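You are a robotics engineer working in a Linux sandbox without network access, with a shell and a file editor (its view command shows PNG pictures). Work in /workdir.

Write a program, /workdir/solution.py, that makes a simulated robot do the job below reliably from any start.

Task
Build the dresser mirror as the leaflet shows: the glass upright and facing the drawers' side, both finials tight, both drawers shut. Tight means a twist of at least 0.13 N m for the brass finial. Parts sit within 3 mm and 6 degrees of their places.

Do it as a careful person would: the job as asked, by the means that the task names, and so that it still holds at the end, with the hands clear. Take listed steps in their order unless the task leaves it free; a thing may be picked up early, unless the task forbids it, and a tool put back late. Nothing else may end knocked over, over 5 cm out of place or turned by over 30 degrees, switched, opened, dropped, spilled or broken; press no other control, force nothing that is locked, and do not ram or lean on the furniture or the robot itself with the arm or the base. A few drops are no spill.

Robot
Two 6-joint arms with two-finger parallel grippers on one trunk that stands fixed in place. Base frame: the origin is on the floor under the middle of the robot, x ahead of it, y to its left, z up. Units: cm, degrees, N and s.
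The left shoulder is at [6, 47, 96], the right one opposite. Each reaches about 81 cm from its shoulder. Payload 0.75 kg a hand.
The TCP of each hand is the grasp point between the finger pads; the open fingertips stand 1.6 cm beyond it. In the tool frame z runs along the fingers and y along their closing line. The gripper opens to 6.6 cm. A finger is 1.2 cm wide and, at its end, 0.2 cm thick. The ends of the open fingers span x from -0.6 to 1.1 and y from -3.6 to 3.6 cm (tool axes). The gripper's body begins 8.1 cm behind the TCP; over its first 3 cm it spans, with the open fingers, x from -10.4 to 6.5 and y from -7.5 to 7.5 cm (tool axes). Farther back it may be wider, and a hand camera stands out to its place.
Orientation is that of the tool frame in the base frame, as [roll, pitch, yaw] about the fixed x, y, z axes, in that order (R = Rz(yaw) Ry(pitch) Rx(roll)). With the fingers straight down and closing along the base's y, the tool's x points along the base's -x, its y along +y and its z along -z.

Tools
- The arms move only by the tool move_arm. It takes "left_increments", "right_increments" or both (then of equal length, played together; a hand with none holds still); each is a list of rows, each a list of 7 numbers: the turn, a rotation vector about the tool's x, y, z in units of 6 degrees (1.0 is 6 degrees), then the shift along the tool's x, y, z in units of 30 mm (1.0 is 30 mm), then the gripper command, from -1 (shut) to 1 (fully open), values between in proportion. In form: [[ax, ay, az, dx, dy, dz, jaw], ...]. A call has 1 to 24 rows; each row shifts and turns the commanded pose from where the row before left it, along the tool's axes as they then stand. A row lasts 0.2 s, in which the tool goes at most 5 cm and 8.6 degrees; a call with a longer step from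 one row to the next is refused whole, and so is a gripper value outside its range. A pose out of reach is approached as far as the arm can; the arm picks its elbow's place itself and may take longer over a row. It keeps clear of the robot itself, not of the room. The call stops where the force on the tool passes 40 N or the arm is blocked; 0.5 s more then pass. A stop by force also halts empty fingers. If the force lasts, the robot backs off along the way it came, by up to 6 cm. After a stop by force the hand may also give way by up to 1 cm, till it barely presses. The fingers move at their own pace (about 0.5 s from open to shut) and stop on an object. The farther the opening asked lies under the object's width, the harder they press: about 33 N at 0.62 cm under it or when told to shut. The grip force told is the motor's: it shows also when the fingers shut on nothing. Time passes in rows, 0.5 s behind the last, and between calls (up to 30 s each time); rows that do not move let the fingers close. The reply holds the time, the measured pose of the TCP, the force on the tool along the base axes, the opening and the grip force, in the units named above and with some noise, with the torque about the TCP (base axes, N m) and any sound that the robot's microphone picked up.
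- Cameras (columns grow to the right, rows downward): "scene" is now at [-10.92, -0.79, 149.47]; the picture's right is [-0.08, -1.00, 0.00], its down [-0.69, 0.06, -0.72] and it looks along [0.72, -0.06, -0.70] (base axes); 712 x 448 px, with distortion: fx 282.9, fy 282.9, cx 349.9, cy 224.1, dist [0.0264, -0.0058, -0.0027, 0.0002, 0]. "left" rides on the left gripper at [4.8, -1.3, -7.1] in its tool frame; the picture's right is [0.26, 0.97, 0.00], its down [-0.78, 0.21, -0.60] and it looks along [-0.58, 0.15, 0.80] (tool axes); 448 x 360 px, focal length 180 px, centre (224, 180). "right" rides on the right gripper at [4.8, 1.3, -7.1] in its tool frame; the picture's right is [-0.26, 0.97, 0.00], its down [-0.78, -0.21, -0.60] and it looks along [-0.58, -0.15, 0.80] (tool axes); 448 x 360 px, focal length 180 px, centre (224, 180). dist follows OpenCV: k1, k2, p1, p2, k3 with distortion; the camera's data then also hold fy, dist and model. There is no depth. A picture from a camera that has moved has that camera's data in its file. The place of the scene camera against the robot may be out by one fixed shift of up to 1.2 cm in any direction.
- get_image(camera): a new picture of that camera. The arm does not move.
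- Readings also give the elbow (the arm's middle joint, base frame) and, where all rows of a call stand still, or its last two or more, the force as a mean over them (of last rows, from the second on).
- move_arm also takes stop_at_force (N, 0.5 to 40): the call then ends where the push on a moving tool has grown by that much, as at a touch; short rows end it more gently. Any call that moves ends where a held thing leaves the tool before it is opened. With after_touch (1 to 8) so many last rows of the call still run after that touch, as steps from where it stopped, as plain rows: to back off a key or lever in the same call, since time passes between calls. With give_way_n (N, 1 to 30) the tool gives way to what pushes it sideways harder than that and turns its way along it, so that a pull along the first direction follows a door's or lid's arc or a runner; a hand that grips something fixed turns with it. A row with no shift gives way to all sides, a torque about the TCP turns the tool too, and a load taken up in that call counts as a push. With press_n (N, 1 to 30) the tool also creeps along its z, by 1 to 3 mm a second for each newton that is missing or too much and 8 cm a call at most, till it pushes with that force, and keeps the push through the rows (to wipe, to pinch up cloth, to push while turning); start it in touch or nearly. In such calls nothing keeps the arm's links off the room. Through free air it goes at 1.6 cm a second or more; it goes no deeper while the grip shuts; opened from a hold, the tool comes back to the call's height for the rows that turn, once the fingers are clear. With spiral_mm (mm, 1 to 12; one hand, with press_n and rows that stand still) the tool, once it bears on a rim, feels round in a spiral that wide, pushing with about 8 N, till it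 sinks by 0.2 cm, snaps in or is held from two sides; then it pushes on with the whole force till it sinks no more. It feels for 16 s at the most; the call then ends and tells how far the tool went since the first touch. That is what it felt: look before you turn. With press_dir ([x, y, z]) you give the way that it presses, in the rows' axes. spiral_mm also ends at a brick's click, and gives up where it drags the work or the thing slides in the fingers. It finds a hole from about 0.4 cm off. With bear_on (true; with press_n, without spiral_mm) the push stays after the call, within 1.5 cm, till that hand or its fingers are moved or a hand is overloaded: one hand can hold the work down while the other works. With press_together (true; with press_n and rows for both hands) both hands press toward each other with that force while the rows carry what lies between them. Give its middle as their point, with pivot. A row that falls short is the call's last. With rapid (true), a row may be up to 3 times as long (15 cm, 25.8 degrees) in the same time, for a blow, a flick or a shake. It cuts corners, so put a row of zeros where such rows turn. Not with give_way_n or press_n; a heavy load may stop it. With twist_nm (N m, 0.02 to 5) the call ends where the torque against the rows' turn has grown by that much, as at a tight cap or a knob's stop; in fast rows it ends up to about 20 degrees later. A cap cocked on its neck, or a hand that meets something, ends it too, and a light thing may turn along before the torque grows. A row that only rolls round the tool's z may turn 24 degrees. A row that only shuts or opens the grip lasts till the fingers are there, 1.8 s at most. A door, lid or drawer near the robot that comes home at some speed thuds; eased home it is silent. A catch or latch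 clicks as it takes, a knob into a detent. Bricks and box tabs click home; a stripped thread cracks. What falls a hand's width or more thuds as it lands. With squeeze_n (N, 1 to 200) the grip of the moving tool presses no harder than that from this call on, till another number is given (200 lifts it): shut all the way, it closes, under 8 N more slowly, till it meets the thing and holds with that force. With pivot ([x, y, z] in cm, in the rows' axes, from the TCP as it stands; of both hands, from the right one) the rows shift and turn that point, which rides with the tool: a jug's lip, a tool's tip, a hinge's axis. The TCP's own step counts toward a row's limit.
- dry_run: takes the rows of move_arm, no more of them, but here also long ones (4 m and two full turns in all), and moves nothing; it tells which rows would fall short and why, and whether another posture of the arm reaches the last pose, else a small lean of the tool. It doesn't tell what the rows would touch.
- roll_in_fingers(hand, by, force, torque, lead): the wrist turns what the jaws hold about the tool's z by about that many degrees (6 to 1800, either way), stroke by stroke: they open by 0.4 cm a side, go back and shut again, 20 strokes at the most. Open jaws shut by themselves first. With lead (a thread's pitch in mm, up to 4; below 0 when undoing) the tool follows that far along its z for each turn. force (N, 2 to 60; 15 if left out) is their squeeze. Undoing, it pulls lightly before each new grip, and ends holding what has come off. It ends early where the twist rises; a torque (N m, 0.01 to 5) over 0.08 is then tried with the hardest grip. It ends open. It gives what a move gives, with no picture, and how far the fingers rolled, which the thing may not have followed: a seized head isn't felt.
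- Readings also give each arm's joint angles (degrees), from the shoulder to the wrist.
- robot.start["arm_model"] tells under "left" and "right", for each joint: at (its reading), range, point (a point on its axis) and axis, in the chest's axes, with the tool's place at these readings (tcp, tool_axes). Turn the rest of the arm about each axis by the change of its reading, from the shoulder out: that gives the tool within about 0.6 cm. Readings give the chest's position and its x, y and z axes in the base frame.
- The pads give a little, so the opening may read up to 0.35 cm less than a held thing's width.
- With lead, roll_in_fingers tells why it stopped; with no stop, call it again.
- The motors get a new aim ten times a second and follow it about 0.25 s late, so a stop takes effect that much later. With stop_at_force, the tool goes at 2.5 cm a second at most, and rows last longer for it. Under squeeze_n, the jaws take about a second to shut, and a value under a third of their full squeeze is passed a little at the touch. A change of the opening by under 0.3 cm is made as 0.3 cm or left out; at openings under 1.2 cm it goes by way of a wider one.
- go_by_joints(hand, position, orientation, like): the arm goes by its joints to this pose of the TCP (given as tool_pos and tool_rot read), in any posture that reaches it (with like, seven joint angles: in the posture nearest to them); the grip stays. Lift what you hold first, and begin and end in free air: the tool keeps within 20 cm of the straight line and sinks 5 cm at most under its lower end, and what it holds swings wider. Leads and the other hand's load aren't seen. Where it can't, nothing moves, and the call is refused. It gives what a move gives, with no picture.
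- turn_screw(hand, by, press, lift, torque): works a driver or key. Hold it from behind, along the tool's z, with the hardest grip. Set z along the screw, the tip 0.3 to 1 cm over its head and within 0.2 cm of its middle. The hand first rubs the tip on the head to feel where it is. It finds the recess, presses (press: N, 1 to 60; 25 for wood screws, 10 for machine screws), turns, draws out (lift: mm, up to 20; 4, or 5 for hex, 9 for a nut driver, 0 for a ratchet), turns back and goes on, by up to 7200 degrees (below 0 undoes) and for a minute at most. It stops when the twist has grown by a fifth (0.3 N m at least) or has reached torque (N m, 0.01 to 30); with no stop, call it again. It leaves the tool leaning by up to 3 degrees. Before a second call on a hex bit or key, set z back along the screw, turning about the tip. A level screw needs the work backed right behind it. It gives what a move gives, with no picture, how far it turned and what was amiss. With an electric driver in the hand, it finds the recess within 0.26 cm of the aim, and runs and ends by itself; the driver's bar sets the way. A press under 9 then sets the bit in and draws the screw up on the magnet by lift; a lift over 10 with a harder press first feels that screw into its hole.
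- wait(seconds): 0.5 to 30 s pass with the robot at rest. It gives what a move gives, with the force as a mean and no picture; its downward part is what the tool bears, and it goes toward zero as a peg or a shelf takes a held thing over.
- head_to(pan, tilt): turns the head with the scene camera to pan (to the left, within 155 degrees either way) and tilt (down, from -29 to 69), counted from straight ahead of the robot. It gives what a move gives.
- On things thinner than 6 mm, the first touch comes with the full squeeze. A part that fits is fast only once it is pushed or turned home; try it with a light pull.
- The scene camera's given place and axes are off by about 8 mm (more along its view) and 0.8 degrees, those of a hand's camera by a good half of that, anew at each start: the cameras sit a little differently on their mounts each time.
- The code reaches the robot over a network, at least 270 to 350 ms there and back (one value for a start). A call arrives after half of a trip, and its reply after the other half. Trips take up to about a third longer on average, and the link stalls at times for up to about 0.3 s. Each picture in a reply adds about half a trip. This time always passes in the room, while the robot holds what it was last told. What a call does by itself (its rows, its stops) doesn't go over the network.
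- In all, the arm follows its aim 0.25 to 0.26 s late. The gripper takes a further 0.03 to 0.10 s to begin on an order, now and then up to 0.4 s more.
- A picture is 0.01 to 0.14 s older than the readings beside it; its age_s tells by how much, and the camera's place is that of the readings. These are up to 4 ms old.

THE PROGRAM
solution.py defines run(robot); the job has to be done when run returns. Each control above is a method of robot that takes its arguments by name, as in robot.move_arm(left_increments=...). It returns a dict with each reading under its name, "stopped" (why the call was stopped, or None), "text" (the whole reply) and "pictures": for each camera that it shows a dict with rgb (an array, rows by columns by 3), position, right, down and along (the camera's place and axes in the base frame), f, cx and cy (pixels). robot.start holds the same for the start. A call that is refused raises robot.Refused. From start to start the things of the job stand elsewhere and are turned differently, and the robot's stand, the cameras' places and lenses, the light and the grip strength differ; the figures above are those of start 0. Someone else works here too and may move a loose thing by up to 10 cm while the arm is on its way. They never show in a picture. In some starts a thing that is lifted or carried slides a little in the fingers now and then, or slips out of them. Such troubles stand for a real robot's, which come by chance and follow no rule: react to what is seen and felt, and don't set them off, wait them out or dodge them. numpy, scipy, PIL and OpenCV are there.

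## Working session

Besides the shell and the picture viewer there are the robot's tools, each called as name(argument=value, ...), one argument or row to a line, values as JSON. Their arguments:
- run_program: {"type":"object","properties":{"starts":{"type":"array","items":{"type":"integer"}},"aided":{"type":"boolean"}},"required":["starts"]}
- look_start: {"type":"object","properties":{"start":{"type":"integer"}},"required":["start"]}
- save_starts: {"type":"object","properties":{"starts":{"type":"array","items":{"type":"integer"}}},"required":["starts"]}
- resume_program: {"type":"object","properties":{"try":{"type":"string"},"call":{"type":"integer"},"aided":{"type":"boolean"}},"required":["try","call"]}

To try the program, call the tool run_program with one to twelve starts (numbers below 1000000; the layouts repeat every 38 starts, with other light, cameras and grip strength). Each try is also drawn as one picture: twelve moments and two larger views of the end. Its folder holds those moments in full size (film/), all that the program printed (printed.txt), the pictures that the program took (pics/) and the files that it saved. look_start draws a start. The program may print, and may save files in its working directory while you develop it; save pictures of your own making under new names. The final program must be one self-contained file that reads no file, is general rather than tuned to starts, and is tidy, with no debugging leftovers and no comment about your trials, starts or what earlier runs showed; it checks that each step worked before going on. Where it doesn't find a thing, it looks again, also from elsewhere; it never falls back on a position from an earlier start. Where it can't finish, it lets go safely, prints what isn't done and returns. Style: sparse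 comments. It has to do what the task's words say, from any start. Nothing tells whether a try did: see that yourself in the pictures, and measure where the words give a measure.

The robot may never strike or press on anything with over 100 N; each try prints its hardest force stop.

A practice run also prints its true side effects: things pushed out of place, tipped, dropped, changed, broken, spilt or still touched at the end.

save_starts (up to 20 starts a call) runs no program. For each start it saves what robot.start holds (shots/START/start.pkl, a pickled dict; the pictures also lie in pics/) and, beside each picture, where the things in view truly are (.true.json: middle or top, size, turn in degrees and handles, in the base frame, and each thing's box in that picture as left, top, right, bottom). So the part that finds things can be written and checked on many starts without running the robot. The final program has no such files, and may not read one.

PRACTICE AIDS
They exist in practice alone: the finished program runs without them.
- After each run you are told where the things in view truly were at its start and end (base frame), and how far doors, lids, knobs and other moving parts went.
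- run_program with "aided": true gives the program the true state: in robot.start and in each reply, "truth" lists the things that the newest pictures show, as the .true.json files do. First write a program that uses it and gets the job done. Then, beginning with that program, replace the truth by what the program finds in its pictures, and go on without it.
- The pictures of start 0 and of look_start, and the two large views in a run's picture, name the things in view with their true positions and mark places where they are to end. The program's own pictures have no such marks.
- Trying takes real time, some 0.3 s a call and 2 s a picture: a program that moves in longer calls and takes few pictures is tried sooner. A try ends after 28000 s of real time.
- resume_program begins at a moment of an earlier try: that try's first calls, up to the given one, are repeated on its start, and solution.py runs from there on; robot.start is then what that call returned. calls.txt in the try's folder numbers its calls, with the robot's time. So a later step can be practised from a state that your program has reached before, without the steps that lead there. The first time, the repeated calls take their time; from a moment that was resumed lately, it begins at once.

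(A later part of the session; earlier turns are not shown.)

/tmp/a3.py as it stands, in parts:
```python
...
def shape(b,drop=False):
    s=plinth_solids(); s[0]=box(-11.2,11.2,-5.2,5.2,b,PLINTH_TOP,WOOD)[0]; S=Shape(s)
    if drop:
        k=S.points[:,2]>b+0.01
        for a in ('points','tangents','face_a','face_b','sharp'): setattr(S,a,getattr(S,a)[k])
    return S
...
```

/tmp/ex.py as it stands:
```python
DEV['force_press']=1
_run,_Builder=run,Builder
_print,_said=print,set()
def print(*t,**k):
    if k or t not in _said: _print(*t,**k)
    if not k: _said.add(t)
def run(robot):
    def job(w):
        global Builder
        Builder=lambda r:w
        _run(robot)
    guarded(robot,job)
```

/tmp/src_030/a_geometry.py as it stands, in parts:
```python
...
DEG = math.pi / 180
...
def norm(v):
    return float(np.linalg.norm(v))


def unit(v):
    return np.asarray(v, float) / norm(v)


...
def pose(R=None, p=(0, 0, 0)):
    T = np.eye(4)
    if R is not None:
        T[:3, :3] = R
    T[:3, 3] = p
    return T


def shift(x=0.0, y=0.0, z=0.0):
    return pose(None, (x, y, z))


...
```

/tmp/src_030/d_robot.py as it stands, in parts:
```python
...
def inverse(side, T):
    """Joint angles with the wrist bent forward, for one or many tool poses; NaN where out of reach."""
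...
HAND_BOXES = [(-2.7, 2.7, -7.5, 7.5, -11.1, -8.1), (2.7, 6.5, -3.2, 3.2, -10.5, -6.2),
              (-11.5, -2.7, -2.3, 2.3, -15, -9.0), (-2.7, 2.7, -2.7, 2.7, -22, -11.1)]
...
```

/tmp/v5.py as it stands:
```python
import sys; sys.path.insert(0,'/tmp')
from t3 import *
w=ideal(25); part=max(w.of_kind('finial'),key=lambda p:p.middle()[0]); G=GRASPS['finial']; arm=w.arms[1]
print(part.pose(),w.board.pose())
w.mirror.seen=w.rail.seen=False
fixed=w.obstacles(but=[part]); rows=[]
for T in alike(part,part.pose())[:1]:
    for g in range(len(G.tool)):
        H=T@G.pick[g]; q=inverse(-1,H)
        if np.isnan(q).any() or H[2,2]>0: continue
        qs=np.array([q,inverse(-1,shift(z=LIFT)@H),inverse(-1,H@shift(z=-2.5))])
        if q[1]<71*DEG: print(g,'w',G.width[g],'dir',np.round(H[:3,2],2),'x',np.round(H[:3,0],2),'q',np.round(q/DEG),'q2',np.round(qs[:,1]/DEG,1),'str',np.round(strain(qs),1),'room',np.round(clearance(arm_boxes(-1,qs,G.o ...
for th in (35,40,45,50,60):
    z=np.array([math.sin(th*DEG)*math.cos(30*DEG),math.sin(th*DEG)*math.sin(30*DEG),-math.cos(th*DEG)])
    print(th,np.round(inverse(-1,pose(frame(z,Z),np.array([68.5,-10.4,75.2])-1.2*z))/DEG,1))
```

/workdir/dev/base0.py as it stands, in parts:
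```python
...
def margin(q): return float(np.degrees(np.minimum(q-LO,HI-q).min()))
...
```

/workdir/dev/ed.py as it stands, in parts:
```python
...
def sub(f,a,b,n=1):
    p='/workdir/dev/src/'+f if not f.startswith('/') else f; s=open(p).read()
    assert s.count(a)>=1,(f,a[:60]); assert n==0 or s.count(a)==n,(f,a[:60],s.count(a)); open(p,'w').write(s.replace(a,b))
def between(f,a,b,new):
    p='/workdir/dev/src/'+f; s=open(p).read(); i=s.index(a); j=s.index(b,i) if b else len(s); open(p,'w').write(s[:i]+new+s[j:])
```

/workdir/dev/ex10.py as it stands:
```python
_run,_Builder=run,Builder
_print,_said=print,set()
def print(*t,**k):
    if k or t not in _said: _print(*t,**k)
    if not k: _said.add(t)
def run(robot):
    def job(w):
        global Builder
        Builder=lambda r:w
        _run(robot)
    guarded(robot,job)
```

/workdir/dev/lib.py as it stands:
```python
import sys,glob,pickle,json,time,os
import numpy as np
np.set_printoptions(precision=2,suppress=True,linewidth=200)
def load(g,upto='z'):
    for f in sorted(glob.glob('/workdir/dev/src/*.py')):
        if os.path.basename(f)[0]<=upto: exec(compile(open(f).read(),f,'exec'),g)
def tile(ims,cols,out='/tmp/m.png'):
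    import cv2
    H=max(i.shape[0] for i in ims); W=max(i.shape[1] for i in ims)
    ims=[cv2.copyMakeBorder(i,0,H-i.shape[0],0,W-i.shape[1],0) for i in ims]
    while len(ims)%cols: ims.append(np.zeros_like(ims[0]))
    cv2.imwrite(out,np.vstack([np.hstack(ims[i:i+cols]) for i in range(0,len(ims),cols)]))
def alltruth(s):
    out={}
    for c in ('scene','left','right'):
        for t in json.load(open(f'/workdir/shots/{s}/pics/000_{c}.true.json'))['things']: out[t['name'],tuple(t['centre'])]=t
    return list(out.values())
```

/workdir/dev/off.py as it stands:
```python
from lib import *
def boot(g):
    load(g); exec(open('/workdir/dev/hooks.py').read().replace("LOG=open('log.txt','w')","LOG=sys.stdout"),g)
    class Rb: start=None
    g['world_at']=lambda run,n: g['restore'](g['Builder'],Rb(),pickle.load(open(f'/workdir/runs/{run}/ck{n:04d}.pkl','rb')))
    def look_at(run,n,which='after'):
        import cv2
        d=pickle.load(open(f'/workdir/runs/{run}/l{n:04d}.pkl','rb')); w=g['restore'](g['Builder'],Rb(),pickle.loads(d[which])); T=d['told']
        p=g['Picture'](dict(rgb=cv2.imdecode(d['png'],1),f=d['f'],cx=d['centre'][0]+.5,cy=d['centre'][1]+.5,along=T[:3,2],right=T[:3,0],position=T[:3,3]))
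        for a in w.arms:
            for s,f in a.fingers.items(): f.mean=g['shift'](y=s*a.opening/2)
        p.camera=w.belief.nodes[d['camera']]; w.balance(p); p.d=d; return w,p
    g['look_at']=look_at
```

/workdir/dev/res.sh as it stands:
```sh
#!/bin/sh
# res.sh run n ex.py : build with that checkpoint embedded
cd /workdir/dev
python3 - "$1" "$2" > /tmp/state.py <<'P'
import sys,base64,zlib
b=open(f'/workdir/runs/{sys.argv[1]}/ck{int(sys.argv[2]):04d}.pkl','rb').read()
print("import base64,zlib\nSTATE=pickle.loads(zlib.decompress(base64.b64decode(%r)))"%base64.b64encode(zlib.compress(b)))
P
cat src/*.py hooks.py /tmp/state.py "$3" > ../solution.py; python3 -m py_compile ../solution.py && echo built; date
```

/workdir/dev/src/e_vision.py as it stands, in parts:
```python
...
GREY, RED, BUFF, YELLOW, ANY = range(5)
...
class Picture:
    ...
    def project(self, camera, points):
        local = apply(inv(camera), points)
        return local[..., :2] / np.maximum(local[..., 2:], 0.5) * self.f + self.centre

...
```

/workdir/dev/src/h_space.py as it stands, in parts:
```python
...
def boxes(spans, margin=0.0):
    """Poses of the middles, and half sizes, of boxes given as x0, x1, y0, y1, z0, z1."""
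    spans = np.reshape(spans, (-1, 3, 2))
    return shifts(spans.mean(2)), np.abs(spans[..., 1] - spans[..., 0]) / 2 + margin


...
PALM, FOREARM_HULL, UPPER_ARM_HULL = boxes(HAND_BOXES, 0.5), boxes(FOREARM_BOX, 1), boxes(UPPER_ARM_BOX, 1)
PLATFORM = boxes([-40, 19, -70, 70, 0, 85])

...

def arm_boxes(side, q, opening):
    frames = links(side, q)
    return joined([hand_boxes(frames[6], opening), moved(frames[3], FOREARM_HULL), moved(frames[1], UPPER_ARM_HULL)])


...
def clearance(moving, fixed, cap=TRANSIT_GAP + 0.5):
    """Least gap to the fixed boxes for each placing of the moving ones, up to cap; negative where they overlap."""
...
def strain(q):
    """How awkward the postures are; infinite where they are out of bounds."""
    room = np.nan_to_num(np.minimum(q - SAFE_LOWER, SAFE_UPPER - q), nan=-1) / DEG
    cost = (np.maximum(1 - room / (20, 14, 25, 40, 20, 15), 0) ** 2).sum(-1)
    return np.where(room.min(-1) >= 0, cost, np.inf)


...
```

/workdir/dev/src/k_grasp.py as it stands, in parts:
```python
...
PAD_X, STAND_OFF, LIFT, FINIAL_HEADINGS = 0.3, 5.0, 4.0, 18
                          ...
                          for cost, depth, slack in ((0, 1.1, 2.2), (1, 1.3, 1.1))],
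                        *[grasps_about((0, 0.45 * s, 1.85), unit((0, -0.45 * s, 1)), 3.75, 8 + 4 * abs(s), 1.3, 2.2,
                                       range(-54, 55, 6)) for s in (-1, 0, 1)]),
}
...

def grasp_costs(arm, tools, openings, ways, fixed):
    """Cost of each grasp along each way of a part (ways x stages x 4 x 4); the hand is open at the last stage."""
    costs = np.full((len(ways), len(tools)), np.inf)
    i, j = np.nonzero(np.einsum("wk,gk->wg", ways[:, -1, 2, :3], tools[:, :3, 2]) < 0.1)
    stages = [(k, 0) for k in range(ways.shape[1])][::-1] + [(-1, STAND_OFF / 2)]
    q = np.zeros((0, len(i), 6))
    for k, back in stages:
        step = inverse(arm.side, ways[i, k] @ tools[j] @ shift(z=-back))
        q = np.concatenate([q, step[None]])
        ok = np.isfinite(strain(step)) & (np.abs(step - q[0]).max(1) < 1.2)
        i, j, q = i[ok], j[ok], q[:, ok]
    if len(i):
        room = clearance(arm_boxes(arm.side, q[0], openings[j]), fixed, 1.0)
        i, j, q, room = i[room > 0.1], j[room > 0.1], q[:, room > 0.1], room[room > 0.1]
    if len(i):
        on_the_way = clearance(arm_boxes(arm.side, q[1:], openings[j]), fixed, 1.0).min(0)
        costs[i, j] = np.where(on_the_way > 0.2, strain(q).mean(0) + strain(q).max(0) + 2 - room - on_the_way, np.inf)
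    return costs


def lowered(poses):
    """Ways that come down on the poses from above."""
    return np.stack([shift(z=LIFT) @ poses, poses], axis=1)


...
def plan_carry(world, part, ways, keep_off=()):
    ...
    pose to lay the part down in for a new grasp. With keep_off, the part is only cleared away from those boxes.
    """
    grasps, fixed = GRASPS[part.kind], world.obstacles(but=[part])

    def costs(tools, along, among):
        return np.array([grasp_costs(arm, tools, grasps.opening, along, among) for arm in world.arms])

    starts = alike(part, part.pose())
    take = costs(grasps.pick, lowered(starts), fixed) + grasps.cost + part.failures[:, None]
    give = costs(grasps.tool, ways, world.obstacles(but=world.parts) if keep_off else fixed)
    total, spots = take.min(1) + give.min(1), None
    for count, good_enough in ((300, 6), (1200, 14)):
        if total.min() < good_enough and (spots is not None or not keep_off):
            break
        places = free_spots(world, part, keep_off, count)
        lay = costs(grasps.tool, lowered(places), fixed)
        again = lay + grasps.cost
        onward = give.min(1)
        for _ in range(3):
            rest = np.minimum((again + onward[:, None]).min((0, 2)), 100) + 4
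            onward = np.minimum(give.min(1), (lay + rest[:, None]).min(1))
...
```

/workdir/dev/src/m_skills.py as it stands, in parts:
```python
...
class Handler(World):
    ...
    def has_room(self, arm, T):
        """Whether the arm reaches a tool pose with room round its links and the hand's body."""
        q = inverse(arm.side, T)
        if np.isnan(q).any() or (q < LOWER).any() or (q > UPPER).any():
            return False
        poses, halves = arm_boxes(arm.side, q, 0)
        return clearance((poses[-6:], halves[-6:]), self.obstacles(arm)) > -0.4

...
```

```bash
cd /workdir/dev; python3 - <<'P'
from ed import *
sub('k_grasp.py','''(0, 0.45 * s, 1.85), unit((0, -0.45 * s, 1)), 3.75, 8 + 4 * abs(s), 1.3, 2.2,
                                       range(-54, 55, 6))''','''(0.3, 0.45 * s, 1.85), unit((0, -0.45 * s, 1)), 3.75, 8 + 4 * abs(s), 1.3, 2.2,
                                       range(-52, 53, 4))''')
between('k_grasp.py','def grasp_costs(','def lowered(','''def grasp_costs(arm, tools, openings, ways, fixed, slack=0.0):
    """Cost of each grasp along each way of a part (ways x stages x 4 x 4); the hand is open at the last stage."""
    def room_at(q, opening):
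        poses, halves = arm_boxes(arm.side, q, opening)
        halves[-BULKY:] -= slack
        return clearance((poses, halves), fixed, 1.0)

    costs = np.full((len(ways), len(tools)), np.inf)
    i, j = np.nonzero(np.einsum("wk,gk->wg", ways[:, -1, 2, :3], tools[:, :3, 2]) < 0.1)
    stages = [(k, 0) for k in range(ways.shape[1])][::-1] + [(-1, STAND_OFF / 2)]
    q = np.zeros((0, len(i), 6))
    for k, back in stages:
        step = inverse(arm.side, ways[i, k] @ tools[j] @ shift(z=-back))
        q = np.concatenate([q, step[None]])
        ok = np.isfinite(strain(step)) & (np.abs(step - q[0]).max(1) < 1.2)
        i, j, q = i[ok], j[ok], q[:, ok]
    if len(i):
        room = room_at(q[0], openings[j])
        i, j, q, room = i[room > 0.1], j[room > 0.1], q[:, room > 0.1], room[room > 0.1]
    if len(i):
        on_the_way = room_at(q[1:], openings[j]).min(0)
        costs[i, j] = np.where(on_the_way > 0.2, strain(q).mean(0) + strain(q).max(0) + 2 - room - on_the_way, np.inf)
    return costs


''')
sub('k_grasp.py','''    def costs(tools, along, among):
        return np.array([grasp_costs(arm, tools, grasps.opening, along, among) for arm in world.arms])
''','''    def costs(tools, along, among, slack=0.0):
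        return np.array([grasp_costs(arm, tools, grasps.opening, along, among, slack) for arm in world.arms])
''')
sub('k_grasp.py','''    take = costs(grasps.pick, lowered(starts), fixed) + grasps.cost + part.failures[:, None]
''','''    take = costs(grasps.pick, lowered(starts), fixed)
    if np.isinf(take).all():
        take = costs(grasps.pick, lowered(starts), fixed, slack=0.4)
    take += grasps.cost + part.failures[:, None]
''')
sub('h_space.py','''PLATFORM = boxes(''','''BULKY = len(HAND_BOXES) + 2
PLATFORM = boxes(''')
sub('h_space.py','''def arm_boxes(side, q, opening):
''','''def arm_boxes(side, q, opening):
    """The fingers' boxes, then the bulky ones with a margin."""
''')
sub('m_skills.py','(poses[-6:], halves[-6:])','(poses[-BULKY:], halves[-BULKY:])')
P
OMP_NUM_THREADS=1 python3 /tmp/v5.py | cut -c1-200 | tail -n +11;  OMP_NUM_THREADS=1 python3 /tmp/t6.py 25 | cut -c1-600; grep -n "CHECKPOINT step" ../runs/030_start25/log.txt | head -12
```

```text
189 w 3.75 dir [ 0.6   0.24 -0.77] x [-0.71 -0.29 -0.64] q [ 32.  69.  38. -12.  33.  18.] q2 [69.3 64.9 61.9] str [inf 0.7 0.3] room [0.06 1.15 1.18]
190 w 3.75 dir [ 0.64  0.26 -0.72] x [0.67 0.27 0.69] q [  33.   66.   48.  -18.   24. -155.] q2 [66.  61.3 59.5] str [0.9 0.5 0.4] room [-0.89  1.18  0.9 ]
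191 w 3.75 dir [ 0.64  0.26 -0.72] x [-0.67 -0.27 -0.69] q [ 33.  67.  46. -17.  25.  23.] q2 [66.7 62.1 60. ] str [0.9 0.3 0.4] room [-0.62  1.17  1.18]
192 w 3.75 dir [ 0.69  0.28 -0.67] x [0.62 0.25 0.74] q [  33.   65.   53.  -28.   17. -145.] q2 [64.7 59.9 58.5] str [1.1 0.5 0.9] room [-1.98  1.21 -0.31]
193 w 3.75 dir [ 0.69  0.28 -0.67] x [-0.62 -0.25 -0.74] q [ 33.  65.  51. -26.  18.  32.] q2 [65.2 60.4 58.8] str [1.1 0.5 0.8] room [-1.15  1.2   0.57]
194 w 3.75 dir [ 0.73  0.3  -0.62] x [0.57 0.23 0.79] q [  33.   64.   57.  -49.   11. -125.] q2 [64.1 59.  58.1] str [inf 0.9 inf] room [-3.06  0.94 -1.52]
195 w 3.75 dir [ 0.73  0.3  -0.62] x [-0.57 -0.23 -0.79] q [ 33.  64.  55. -44.  12.  50.] q2 [64.3 59.3 58.2] str [1.5 0.9 inf] room [-1.69  1.22  0.12]
35 [  30.4   77.4   20.6   -0.3   47.  -179.4]
40 [  30.4   70.2   37.5   -0.5   32.3 -179.2]
45 [  30.4   67.1   46.4   -0.9   21.4 -178.9]
50 [  30.5   65.5   52.7   -1.7   11.8 -178. ]
60 [  30.5   65.    60.6 -175.8    5.7   -3.9]
import 1.3846704959869385 {'plinth': 56, 'upright': 266, 'mirror': 460, 'rail': 104, 'drawer': 137, 'finial': 196}
25 9 OK rail L 0 4.0 t0.0 > | drawer R 0 5.3 t0.7 > | finial R 5 4.8 t0.8 > | SLIDE l | up L 94 6.6 t0.6 > | up R 92 1.3 t1.3 | up L 140 1.2 t1.2 | mirror R 326 0.7 t0.6 | rail L 4 0.0 t0.0 | finial R 2 0.0 t0.0 lean0 | finial R 188 20.9 t15.2 > | finial R 7 1.5 t0.7 lean0 | drawer R 0 1.0 t0.7 | drawer L 1 6.1 t0.7 > | drawer L 0 1.5 t0.7 17s
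41:[27] CHECKPOINT step None
166:[137] CHECKPOINT step None
239:[193] CHECKPOINT step None
290:[228] CHECKPOINT step None
332:[260] CHECKPOINT step None
426:[347] CHECKPOINT step None
436:[353] CHECKPOINT step None
499:[396] CHECKPOINT step None
540:[423] CHECKPOINT step None
577:[447] CHECKPOINT step None
640:[488] CHECKPOINT step None
696:[519] CHECKPOINT step None
```

```bash
cd /workdir/dev; ./res.sh 030_start25 347 ex10.py
```

```text
built
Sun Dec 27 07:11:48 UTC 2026
```

resume_program(
  try="030_start25",
  call=347,
  aided=true,
)

```text
start 25: the program ran to its end; ended at 1906 s after 231 calls; force stops 0; side effects: none; picture: runs/033_start25/film.png
truly, at the start (base frame, cm): mirror plinth middle [50.9, 7.1, 77.8], turned 7.0 degrees; mirror upright middle [37.2, 39.1, 76.8], turned -75.0 degrees; trinket drawer middle [55.2, 40.7, 76.7], turned -92.0 degrees; mirror upright middle [43.2, 39.2, 76.8], turned -75.0 degrees; trinket drawer middle [39.7, -4.9, 76.7], turned 83.0 degrees; framed mirror middle [60.1, -10.0, 82.0], turned -89.0 degrees; crest rail middle [33.6, 13.7, 76.7], turned 99.0 degrees; brass finial middle [34.5, -15.1, 76.1], turned 76.0 degrees; mirror project board middle [48.2, 14.8, 75.2], turned -89.0 degrees
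truly, at the end (base frame, cm): mirror plinth middle [40.4, 0.7, 77.8], turned -90.0 degrees; mirror upright middle [41.6, 9.5, 89.2], turned -91.0 degrees; trinket drawer middle [55.2, 40.6, 76.7], turned -92.0 degrees; mirror upright middle [41.6, -8.1, 89.1], turned 88.0 degrees; trinket drawer middle [46.6, -38.8, 75.8], turned -104.0 degrees; framed mirror middle [41.6, 0.8, 89.4], turned -90.0 degrees; crest rail middle [41.4, 0.6, 99.0], turned -90.0 degrees; brass finial middle [41.6, -8.1, 100.2], turned -128.0 degrees; brass finial middle [68.5, -9.9, 75.2], turned 179.0 degrees
Trying again: no grasp brings the finial to its place.
Trying again: the finial is not where it was.
Trying again: the fingers missed the finial.
Not done: drawer, drawer, finial
```

```bash
cd /workdir/dev; ./lg 033_start25 347 470 'look |mv ' 170 | head -70
```

```text
[347] CHECKPOINT step None
[350]   mv r 29 at [ 61.2 -17.7  86. ] miss [ 0.05  0.15  0.04  0.44 -0.28 -0.1 ] F [1.8, 0.9, 3.4] w 6.55
[351] look right boa:0.90/223 dra:0.96/55 fin:0.56/70  pli err[-0.4  0.2  0.4] t0
[351] find finial True [(4, 0.76), (4, 0.53), (4, 0.51)] [ 68.56 -10.24  74.69]  fin err[ 0.1  0.2 -0.5] t90 1.4s
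[351] noplan finial [ 68.56 -10.24  74.69] take inf give 0.0
[351] TROUBLE no grasp brings the finial to its place
[351] CHECKPOINT step None
[351] noplan finial [ 68.56 -10.24  74.69] take inf give 0.0
[351] TROUBLE no grasp brings the finial to its place
[354]   mv r 15 at [ 32.  -49.1 108.7] miss [ 0.07  0.13  0.06  0.19 -0.01  0.1 ] F [7.5, 0.6, 2.3] w 6.55
[356] leaflet [-25.39  27.77  -0.9   -0.15] 6672.09447902954
[358]   mv l 15 at [43.4 37.7 94.3] miss [ 0.   -0.    0.01 -0.17  0.12  0.07] F [-2.4, 1.0, 2.3] w 6.6
[359] look left boa:0.99/378  pli err[-0.4  0.3  0.4] t0
[360]   mv r 14 at [ 44.7 -14.1  93.5] miss [-0.05 -0.03 -0.06  0.01 -0.15  0.1 ] F [-7.4, -4.6, 1.1] w 6.55
[361] look right boa:0.99/332 pli:0.98/163 upr:0.89/38  pli err[-0.4  0.3  0.4] t0
[362]   mv l 15 at [ 32.   49.3 108.5] miss [ 0.05 -0.02 -0.17 -0.17  0.42  0.19] F [1.4, -1.1, -5.9] w 6.6
[363]   mv r 9 at [ 45.7 -37.8  96.5] miss [-0.07  0.12 -0.17  0.03  0.38  0.26] F [-1.3, 0.6, -5.7] w 6.55
[364] look head boa:0.97/539 pli:0.69/132 mir:0.87/141 upr:0.97/45 upr:0.94/39 rai:0.95/111 fin:0.94/52  pli err[-0.4  0.3  0.4] t0
[365] look right   pli err[-0.4  0.3  0.4] t0
[365] find drawer False [(121, 0.61), (113, 0.65), (55, 0.9)] [ 46.32 -38.46  75.85]  7.9s
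[365] find drawer False [(125, 0.62), (113, 0.64), (13, 0.52)] [54.81 40.94 76.69]  7.9s
[365] find finial False [(0, 1.0), (0, 0.78), (0, 0.91)] [ 68.56 -10.12  74.64]  1.9s
[365] find drawer False [(122, 0.61), (113, 0.65), (54, 0.9)] [ 46.32 -38.46  75.85]  7.8s
[365] find drawer False [(119, 0.62), (112, 0.64), (44, 0.91)] [54.81 40.94 76.69]  8.0s
[365] find finial False [(0, 0.86), (0, 1.0), (0, 0.98)] [ 68.56 -10.12  74.64]  1.9s
[366]   mv r 14 at [ 32.1 -49.2 108.6] miss [ 0.09  0.04 -0.02 -0.19  0.   -0.13] F [6.8, 0.7, 3.2] w 6.55
[367]   mv l 18 at [49.8 44.8 94.4] miss [-0.05 -0.02  0.01  0.02  0.29  0.23] F [-8.7, -0.8, -1.1] w 6.6
[368] look head boa:0.97/537 pli:0.71/135 mir:0.85/141 upr:0.94/46 upr:0.95/38 rai:0.95/109 fin:0.94/53  pli err[-0.4  0.3  0.4] t0
[369] look left boa:0.98/304  pli err[-0.4  0.3  0.4] t0
[369] find drawer True [(222, 0.93), (218, 0.93), (154, 0.95)] [54.74 41.06 76.89]  dra err[-0.5  0.5  0.2] t0 8.4s
[369] find drawer False [(5, 0.56), (2, 0.42), (2, 0.47)] [54.85 40.92 76.69]  4.9s
[369] find finial False [(0, 0.73), (0, 0.95), (0, 0.82)] [ 68.56 -10.14  74.64]  1.6s
[369] find drawer False [(7, 0.43), (3, 0.59), (2, 0.51)] [54.85 40.92 76.69]  5.2s
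[369] find finial False [(0, 0.81), (0, 1.0), (0, 0.77)] [ 68.56 -10.14  74.64]  1.7s
[370]   mv l 18 at [ 32.1  49.3 108.7] miss [ 0.13  0.08  0.07  0.   -0.15  0.06] F [7.4, -0.2, 4.0] w 6.6
[371]   mv r 21 at [ 60.4 -17.5  93.4] miss [-0.05 -0.04 -0.06 -0.16  0.02 -0.02] F [-10.1, -4.5, -0.1] w 6.55
[372] look head boa:0.97/527 pli:0.70/135 mir:0.88/141 upr:0.95/44 upr:0.97/37 rai:0.95/108 dra:0.89/111 fin:0.92/52  pli err[-0.4  0.3  0.4] t0
[373] look right mir:0.00/4 boa:0.98/360 pli:1.00/26  pli err[-0.5  0.3  0.4] t0
[373] find drawer False [(0, 0.47), (0, 0.45), (0, 0.31)] [54.83 40.88 76.69]  5.3s
[373] find finial False [(6, 0.72), (3, 0.62), (0, 0.65)] [ 68.52 -10.19  74.64]  2.3s
[373] find drawer False [(0, 0.35), (0, 0.28), (0, 0.31)] [54.83 40.88 76.69]  5.7s
[373] find finial False [(1, 0.59), (0, 0.73), (0, 0.66)] [ 68.52 -10.19  74.64]  2.3s
[374]   mv l 15 at [43.5 37.5 94.5] miss [ 0.17 -0.06  0.14 -0.13 -0.15 -0.06] F [1.9, 0.6, 5.0] w 6.6
[375]   mv r 7 at [ 48.5 -13.8  93.8] miss [-0.04  0.02 -0.16 -0.15 -0.07 -0.19] F [11.1, 5.8, -2.2] w 6.55
[376] look head boa:0.97/510 pli:0.72/135 mir:0.83/140 upr:0.93/45 upr:0.96/37 rai:0.98/107 dra:0.91/110 fin:0.87/53  pli err[-0.5  0.3  0.4] t0
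[377] look left boa:1.00/378 dra:0.97/131  pli err[-0.5  0.3  0.4] t0
[378] look right boa:0.94/288 pli:0.95/84 mir:0.64/248 upr:0.97/35 upr:0.75/81 rai:0.82/13  pli err[-0.5  0.3  0.4] t0
[378] find drawer False [(67, 0.79), (63, 0.76), (0, 0.59)] [54.81 40.89 76.67]  10.8s
[378] find finial False [(1, 0.57), (0, 0.8), (-3, 0.62)] [ 68.5  -10.19  74.62]  3.4s
[378] find drawer True [(63, 0.78), (60, 0.79), (0, 0.61)] [ 46.26 -38.62  75.83]  dra err[-0.3  0.2  0. ] t0 11.0s
[378] find finial False [(0, 0.81), (0, 0.79), (-2, 0.62)] [ 68.5  -10.18  74.63]  3.3s
[379]   mv l 6 at [51.3 41.1 94.3] miss [-0.08 -0.05 -0.05  0.14 -0.08 -0.31] F [-9.7, -0.5, -0.6] w 6.6
[380]   mv r 9 at [ 41.1 -15.   95.6] miss [ 0.06  0.06 -0.12 -0.03 -0.05  0.09] F [10.1, 6.4, -0.5] w 6.55
[381] look head boa:0.98/517 pli:0.69/134 mir:0.88/149 upr:0.93/47 upr:0.97/37 rai:0.96/108 dra:0.93/110 dra:0.85/110 fin:0.91/55  pli err[-0.5  0.3  0.4] t0
[382] look left boa:0.99/312 dra:0.98/188  pli err[-0.5  0.3  0.4] t0
[383] look right boa:0.97/297 pli:0.99/130 upr:0.93/29 dra:0.83/197  pli err[-0.5  0.3  0.4] t0
[383] find finial False [(1, 0.71), (0, 0.44), (0, 0.66)] [ 68.5  -10.16  74.63]  2.8s
[383] find finial False [(0, 0.63), (0, 0.64), (0, 0.52)] [ 68.5  -10.16  74.63]  2.8s
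[384]   mv l 7 at [46.8 24.5 94.1] miss [ 0.02 -0.02 -0.14 -0.15  0.2   0.07] F [-9.3, 3.5, -1.3] w 6.6
[385]   mv r 9 at [ 51.4 -18.4  95.7] miss [-0.13  0.07 -0.03 -0.15 -0.03  0.37] F [-9.8, -5.2, -1.4] w 6.55
[386] look head boa:0.97/510 pli:0.75/133 mir:0.84/149 upr:0.89/47 upr:0.93/30 rai:0.95/108 dra:0.95/107 dra:0.86/108 fin:0.95/55  pli err[-0.5  0.3  0.4] t0
[387] look left boa:1.00/387 pli:1.00/78 upr:0.96/28 dra:0.98/129  pli err[-0.5  0.3  0.4] t0
[388] look right boa:0.98/258 pli:0.98/74 mir:0.71/59 upr:0.83/47 dra:0.81/170  pli err[-0.5  0.3  0.4] t0
[388] find finial False [(8, 0.76), (8, 0.76), (7, 0.75)] [ 68.48 -10.2   74.63]  3.1s
[388] find finial True [(7, 0.81), (5, 0.68), (5, 0.63)] [ 67.77 -10.3   75.42]  fin err[-0.7  0.1  0.2] t90 3.1s
[388] CHECKPOINT step None
[389]   mv l 15 at [ 32.2  49.1 108.7] miss [ 0.21 -0.14  0.04  0.23  0.02  0.01] F [7.9, 0.0, 3.9] w 6.6
[390]   mv r 13 at [ 59.6 -12.7  87.7] miss [-0.01  0.1   0.    0.05 -0.06  0.03] F [-11.0, -8.3, 1.0] w 6.55
[391] look right boa:0.98/159 fin:0.66/61  pli err[-0.5  0.3  0.4] t0
[391] find finial False [(9, 0.56), (8, 0.75), (8, 0.71)] [ 67.55 -10.21  75.45]  1.1s
```

```bash
cd /workdir/dev; ./lg 033_start25 391 580 'look |mv |find drawer' 170 | head -90; cat zp.py | head -20; python3 zp.py 033_start25 3 351:68.3,-10.3,75.2:28 373:68.3,-10.3,75.2:28 391:68.3,-10.3,75.2:28
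```

```text
[391] look right boa:0.98/159 fin:0.66/61  pli err[-0.5  0.3  0.4] t0
[391] find finial False [(9, 0.56), (8, 0.75), (8, 0.71)] [ 67.55 -10.21  75.45]  1.1s
[391] TROUBLE the finial is not where it was
[392]   mv r 9 at [ 58.6 -13.1  94.2] miss [-0.16  0.07 -0.23 -0.4   0.1   0.2 ] F [4.4, 2.4, -2.9] w 6.55
[393] look head boa:0.97/525 pli:0.69/135 mir:0.88/148 upr:0.93/49 upr:0.91/30 rai:0.96/108 dra:0.90/110 dra:0.78/110 fin:0.96/56  pli err[-0.5  0.3  0.4] t0
[394] look right boa:0.94/203 pli:0.94/17 dra:0.71/92  pli err[-0.5  0.3  0.4] t0
[394] find finial False [(12, 0.7), (12, 0.67), (12, 0.67)] [ 67.56 -10.22  75.46]  2.3s
[394] find finial False [(11, 0.67), (10, 0.66), (10, 0.63)] [ 67.56 -10.22  75.46]  2.3s
[395]   mv l 15 at [43.4 37.6 94.4] miss [ 0.08  0.01  0.1  -0.11 -0.3   0.12] F [0.6, 0.4, 4.5] w 6.6
[396]   mv r 9 at [ 50.7 -14.1  93.5] miss [-0.04  0.06  0.11  0.11  0.04  0.1 ] F [0.7, 1.1, 3.5] w 6.55
[397] look head boa:0.97/513 pli:0.69/135 mir:0.86/149 upr:0.90/50 upr:0.95/28 rai:0.97/108 dra:0.92/110 dra:0.83/110 fin:0.97/56  pli err[-0.5  0.3  0.4] t0
[398] look left boa:1.00/379 dra:0.97/125  pli err[-0.5  0.3  0.4] t0
[399] look right boa:0.97/261 pli:0.98/66 mir:0.68/112 upr:0.86/84 dra:0.69/135  pli err[-0.5  0.3  0.4] t0
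[399] find finial False [(0, 0.88), (0, 0.98), (0, 0.49)] [ 67.55 -10.22  75.46]  2.2s
[399] find finial False [(0, 0.92), (0, 0.98), (0, 0.42)] [ 67.55 -10.22  75.46]  2.3s
[400]   mv l 6 at [51.3 41.2 94.4] miss [-0.06 -0.    0.06 -0.07 -0.17 -0.04] F [-8.7, 0.2, -0.2] w 6.6
[401]   mv r 6 at [ 46.5 -17.1  93.4] miss [-0.02  0.08 -0.05 -0.2  -0.09 -0.11] F [11.7, 5.5, -1.4] w 6.55
[402] look head boa:0.97/525 pli:0.70/133 mir:0.86/148 upr:0.89/50 upr:0.94/30 rai:0.97/108 dra:0.92/107 dra:0.85/111 fin:0.92/55  pli err[-0.5  0.3  0.4] t0
[403] look left boa:0.99/310 dra:0.97/191  pli err[-0.5  0.3  0.4] t0
[404] look right boa:0.97/205 pli:0.95/81 mir:0.53/49 upr:0.76/45 dra:0.75/127  pli err[-0.5  0.3  0.4] t0
[404] find finial False [] [ 67.54 -10.23  75.45]  1.5s
[404] find finial False [] [ 67.54 -10.23  75.45]  1.5s
[405]   mv l 7 at [46.7 24.6 94.3] miss [-0.04  0.1   0.03  0.15 -0.05  0.19] F [-10.4, 3.7, -1.9] w 6.6
[406]   mv r 7 at [ 55.5 -20.7  95.6] miss [-0.12  0.06 -0.18  0.04  0.08  0.48] F [0.7, 1.1, -3.5] w 6.55
[407] look head boa:0.97/511 pli:0.64/132 mir:0.82/148 upr:0.92/49 upr:0.94/38 rai:0.93/109 dra:0.92/104 dra:0.80/110 fin:0.90/55  pli err[-0.5  0.3  0.4] t0
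[408] look left boa:0.99/389 pli:0.99/81 upr:0.98/27 dra:0.99/122  pli err[-0.5  0.3  0.4] t0
[409] look right boa:0.95/358 pli:0.94/52 upr:0.54/8 dra:0.71/63  pli err[-0.5  0.3  0.4] t0
[409] find finial False [(8, 0.54), (8, 0.55), (6, 0.75)] [ 67.54 -10.22  75.44]  3.2s
[409] find finial True [(8, 0.68), (7, 0.45), (7, 0.53)] [ 67.77 -10.26  75.4 ]  fin err[-0.7  0.1  0.2] t90 3.2s
[409] CHECKPOINT step None
[410]   mv l 15 at [ 32.1  49.3 108.7] miss [ 0.17  0.04  0.08  0.02 -0.35 -0.08] F [8.0, -0.2, 3.5] w 6.6
[411]   mv r 11 at [ 61.2 -15.7  87.7] miss [-0.01 -0.02  0.02  0.08 -0.11 -0.  ] F [1.2, 0.5, 2.7] w 6.55
[412] look right boa:0.96/168 fin:0.75/55  pli err[-0.5  0.3  0.4] t0
[412] find finial True [(7, 0.74), (6, 0.81), (4, 0.58)] [ 68.07 -10.11  75.25]  fin err[-0.4  0.3  0. ] t90 1.2s
[412] plan finial right 188 cost 21.6 take 15.6 spot [ 63.16 -30.65  75.26]
[413]   mv r 19 at [ 64.2 -12.9  80.2] miss [-0.03 -0.12  0.02 -0.17 -0.04  0.1 ] F [-11.4, -7.4, 3.3] w 5.96
[414] look right boa:0.95/204 fin:0.79/107  pli err[-0.5  0.3  0.4] t0
[415]   mv r 12 at [ 65.6 -11.7  77.9] miss [-0.03 -0.08 -0.14 -0.36 -0.02 -0.2 ] F [-14.8, -7.7, 3.0] w 5.96
[416] look right boa:0.82/118 fin:0.83/126  pli err[-0.5  0.3  0.4] t0
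[416]   near [-0.15  0.08  0.08]
[417]   mv r 6 at [ 66.8 -10.9  76.4] miss [ 0.   -0.05  0.07  0.03  0.01  0.34] F [-16.7, -10.2, 3.4] w 5.96
[417]   reached [ 0.03  0.03 -0.07]
[418]   jaw r 0.0 -> 2.53 32.6 [ 66.83 -10.77  76.48]
[419]   jaw r 5.95 -> 5.91 0.1 [ 66.82 -10.78  76.43]
[421]   mv r 4 at [ 65.6 -11.5  78. ] miss [-0.04  0.08 -0.15  0.02  0.14  0.13] F [16.8, 9.3, -5.8] w 5.91
[421] TROUBLE the fingers missed the finial
[422]   mv r 11 at [ 59.3 -13.1  94.3] miss [ 0.03 -0.05 -0.09  0.35  0.33 -0.37] F [14.1, 7.5, -0.3] w 6.6
[423] look head boa:0.97/524 pli:0.69/132 mir:0.89/147 upr:0.94/50 upr:0.92/38 rai:0.92/109 dra:0.91/108 dra:0.81/110 fin:0.91/56  pli err[-0.5  0.3  0.4] t0
[424] look right boa:0.94/197 pli:0.93/15 dra:0.84/88  pli err[-0.5  0.3  0.4] t0
[424] find finial False [(12, 0.64), (11, 0.62), (11, 0.66)] [ 68.08 -10.1   75.26]  2.5s
[424] find finial True [(11, 0.71), (10, 0.66), (10, 0.58)] [67.68 -9.62 75.62]  fin err[-0.8  0.3  0.4] t90 2.7s
[424] CHECKPOINT step None
[425]   mv r 21 at [ 60.9 -17.3  86.4] miss [ 0.05  0.02 -0.   -0.02 -0.02 -0.17] F [3.6, 1.3, 3.2] w 6.6
[426] look right boa:0.90/216 dra:0.95/51 fin:0.62/60  pli err[-0.5  0.3  0.4] t0
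[426] find finial True [(10, 0.75), (5, 0.53), (5, 0.57)] [68.18 -9.25 75.09]  fin err[-0.3  0.6 -0.1] t90 1.4s
[426] noplan finial [68.18 -9.25 75.09] take inf give 0.0
[426] TROUBLE no grasp brings the finial to its place
[429]   mv r 15 at [ 32.1 -49.4 108.6] miss [ 0.14 -0.14 -0.01 -0.02 -0.16 -0.06] F [8.1, -0.7, 2.9] w 6.6
[431] leaflet [-25.5   28.01  -0.9   -0.15] 6641.172531061572
[432]   mv l 15 at [43.4 37.7 94.6] miss [ 0.14  0.03  0.25 -0.23 -0.27 -0.08] F [2.4, 0.8, 4.9] w 6.6
[433] look left boa:1.00/374  pli err[-0.5  0.4  0.4] t0
[434]   mv r 14 at [ 44.6 -14.3  93.5] miss [ 0.03 -0.12 -0.01 -0.25  0.01  0.19] F [-7.5, -3.8, 0.7] w 6.6
[435] look right boa:0.98/338 pli:0.98/165 mir:0.81/5 upr:0.93/32  pli err[-0.5  0.3  0.4] t0
[436]   mv r 14 at [ 32.  -49.2 108.7] miss [ 0.05  0.03  0.07  0.12 -0.2  -0.08] F [6.9, 0.6, 3.7] w 6.6
[437]   mv l 9 at [48.7 42.8 94.4] miss [-0.01  0.09  0.    0.35  0.09 -0.02] F [-8.2, 1.0, -0.7] w 6.6
[438] look head boa:0.96/538 pli:0.72/134 mir:0.83/148 upr:0.87/49 upr:0.94/37 rai:0.96/108 fin:0.91/53  pli err[-0.5  0.3  0.4] t0
[439] look left boa:0.98/329  pli err[-0.4  0.3  0.4] t0
[439] find drawer True [(212, 0.95), (211, 0.93), (159, 0.72)] [54.71 41.02 76.73]  dra err[-0.5  0.4  0. ] t0 8.0s
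[439] find drawer False [(4, 0.58), (3, 0.5), (1, 0.46)] [ 46.3  -38.46  75.85]  5.2s
[439] find finial False [(0, 0.87), (0, 0.89), (0, 0.87)] [68.23 -9.21 75.11]  1.7s
[439] find drawer False [(5, 0.29), (4, 0.33), (0, 0.49)] [ 46.3  -38.46  75.85]  5.0s
[439] find finial False [(0, 0.86), (0, 0.86), (0, 0.93)] [68.23 -9.21 75.11]  1.7s
[440]   mv l 20 at [ 32.1  49.2 108.7] miss [ 0.11 -0.02  0.04  0.03 -0.26  0.15] F [3.1, -0.2, -1.4] w 6.6
[441]   mv r 15 at [ 42.4 -41.4  96.2] miss [ 0.12 -0.    0.08  0.17 -0.24 -0.13] F [1.0, -1.2, 4.0] w 6.6
[442] look head boa:0.96/535 pli:0.70/133 mir:0.85/146 upr:0.94/49 upr:0.93/38 rai:0.93/109 dra:0.88/115 fin:0.91/56  pli err[-0.5  0.3  0.4] t0
[443] look right   pli err[-0.5  0.3  0.4] t0
[443] find drawer False [(143, 0.84), (137, 0.8), (4, 0.55)] [ 46.29 -38.46  75.85]  6.8s
[443] find finial True [(2, 0.9), (2, 0.95), (2, 0.91)] [67.12 -8.84 75.93]  fin err[-1.4  1.1  0.7] t90 1.9s
[443] find drawer True [(143, 0.84), (137, 0.79), (7, 0.58)] [ 46.27 -38.62  76.  ]  dra err[-0.3  0.2  0.2] t0 7.0s
[443] CHECKPOINT step None
[444]   mv r 16 at [ 61.2 -18.4  85.8] miss [ 0.05 -0.05  0.02  0.28  0.12 -0.24] F [-10.1, -4.6, 2.8] w 6.6
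[445] look right boa:0.91/225 fin:0.63/74  pli err[-0.4  0.3  0.5] t0
[445] find finial True [(8, 0.77), (8, 0.62), (4, 0.55)] [68.14 -9.37 75.31]  fin err[-0.4  0.5  0.1] t90 1.2s
[445] noplan finial [68.14 -9.37 75.31] take inf give 0.0
[445] TROUBLE no grasp brings the finial to its place
[445] CHECKPOINT step None
[445] noplan finial [68.14 -9.37 75.31] take inf give 0.0
[445] TROUBLE no grasp brings the finial to its place
[445] CHECKPOINT step None
[445] noplan finial [68.14 -9.37 75.31] take inf give 0.0
import sys; sys.path.insert(0,'/workdir/dev')
from off import *
boot(globals())
# zp.py run cols  n:x,y,z:half ...   point in plinth frame
run=sys.argv[1]; ims=[]; S=460
for a in sys.argv[3:]:
    n,pt,half=a.split(':'); w,p=look_at(run,int(n)); C=p.camera.pose(); pt=apply(w.plinth.pose(),eval(pt)); half=float(half)
    c=p.project(C,pt); r=half*p.f/norm(pt-C[:3,3]); k=S/2/r
    M=np.array([[k,0,S/2-k*c[0]],[0,k,S/2-k*c[1]]]); im=cv2.warpAffine((255*(p.rgb[...,::-1]/255.)**.5).astype('u1'),M,(S,S),flags=cv2.INTER_CUBIC)
    frames,items=w.placed()
    for i,f in enumerate(frames):
        if isinstance(f,Part):
            o=Outline(p,C,items,i)
            if len(o.points):
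                for u,v in p.project(C,apply(f.pose(),o.points))@M[:,:2].T+M[:,2]: cv2.circle(im,(int(u),int(v)),1,(0,255,0),-1)
    g=w.plinth.pose()[:3,:3].T@(C[:3,3]-pt); cv2.putText(im,f"{n} eye {np.round(g,1)}",(3,14),0,.45,(0,255,255),1); ims.append(im)
tile(ims,int(sys.argv[2]))
```

View /tmp/m.png

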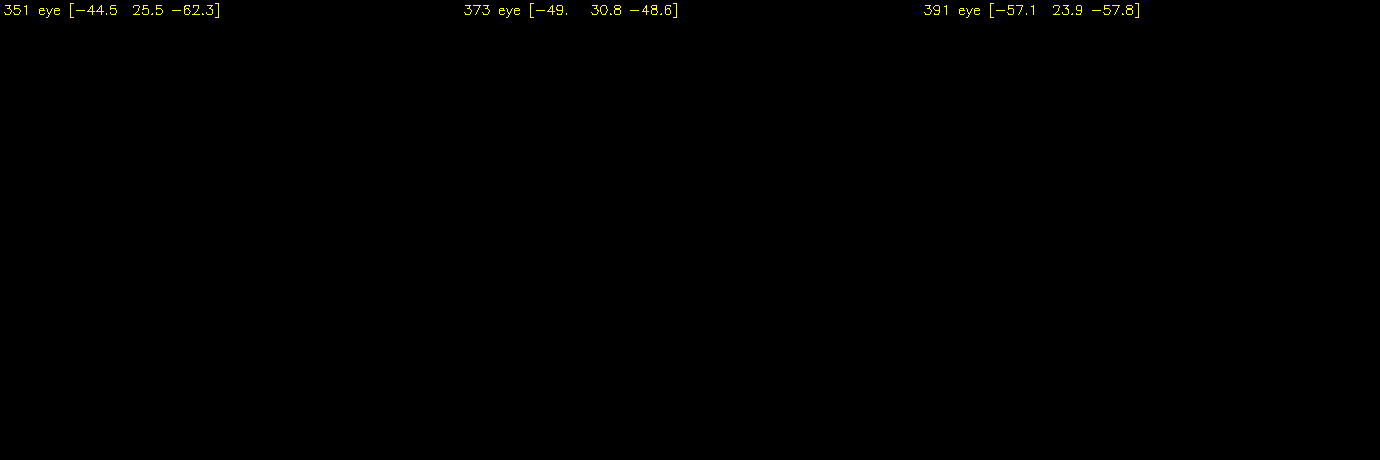

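```bash
cd /workdir/dev; sed 's/pt=apply(w.plinth.pose(),eval(pt))/pt=np.array(eval(pt),float)/; s/S=460/S=340/' zp.py > zb.py; P=68.1,-10.2,75.2:3.5; python3 zb.py 033_start25 4 351:$P 373:$P 391:$P 412:$P 414:$P 416:$P 426:$P 445:$P
```

```text
(no output)
```

View /tmp/m.png

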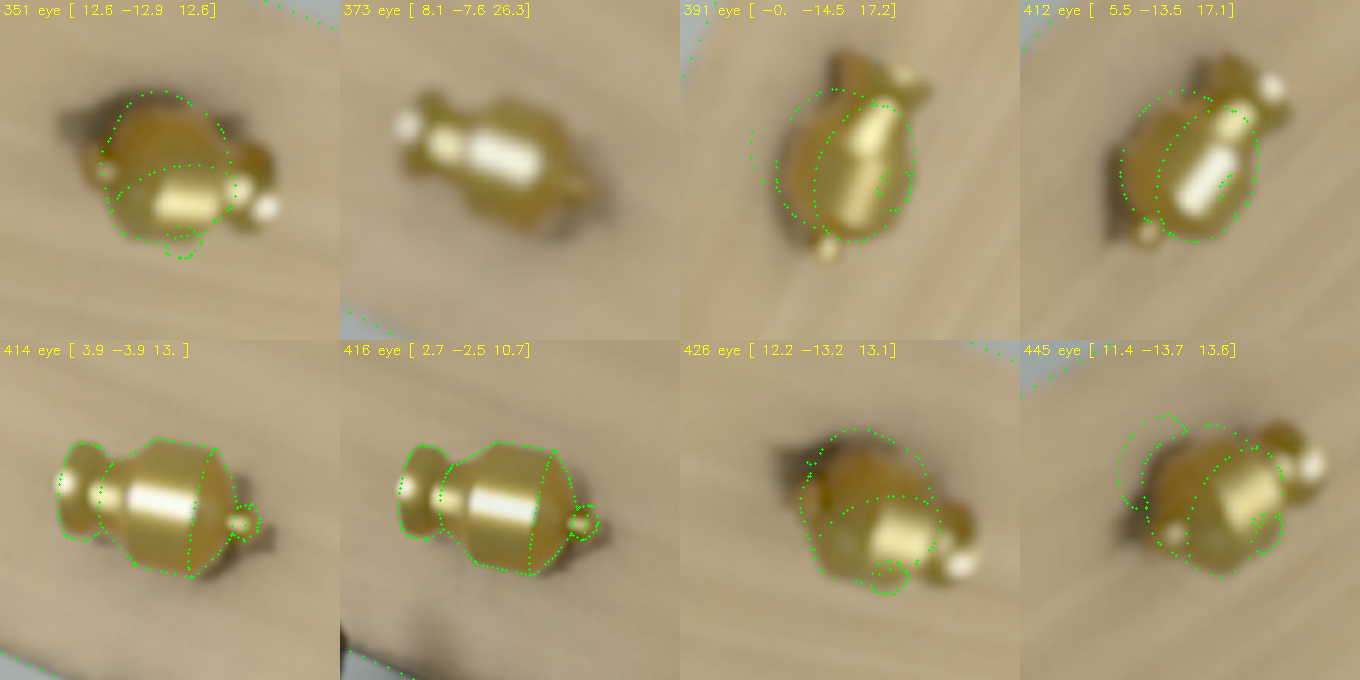

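```bash
cd /workdir/dev; cat > /tmp/c1.py <<'P'
import sys; sys.path.insert(0,'/workdir/dev')
from off import *
boot(globals()); ims=[]
for run,n,pt,r in (('033_start25',351,(68.1,-10.2,75.2),5),('033_start25',373,(68.1,-10.2,75.2),5),('033_start25',443,(46.3,-38.5,76),9),('030_start4',17,None,0),('030_start35',17,None,0),('030_start31',16,None,0)):
    w,p=look_at(run,n); C=p.camera.pose(); white=w.white[p.camera]
    L=np.log(cv2.GaussianBlur(p.smooth,(0,0),.5)/np.float32(white)+.04); a,b=L[...,0]-L[...,1],L[...,1]-L[...,2]
    if pt: c=p.project(C,np.array(pt)).astype(int); h=int(r*p.f/norm(np.array(pt)-C[:3,3])); sl=np.s_[max(c[1]-h,0):c[1]+h,max(c[0]-h,0):c[0]+h]
    else: sl=np.s_[:300,70:370]
    S=lambda im:cv2.resize(np.ascontiguousarray(im[sl]),(230,230),interpolation=cv2.INTER_NEAREST)
    cm=lambda v,lo,hi:cv2.applyColorMap((np.clip((v-lo)/(hi-lo),0,1)*255).astype('u1'),cv2.COLORMAP_JET)
    ims.append([S((255*(p.rgb[...,::-1]/255.)**.6).astype('u1')),S(cm(b,0,2)),S(cm(np.arctan2(a,b)/DEG,0,60)),S((p.hues[[BUFF,YELLOW,RED]].transpose(1,2,0)*255).astype('u1'))])
tile([i[k] for k in range(4) for i in ims],6)
P
OMP_NUM_THREADS=1 python3 /tmp/c1.py
```

```text
(no output)
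```

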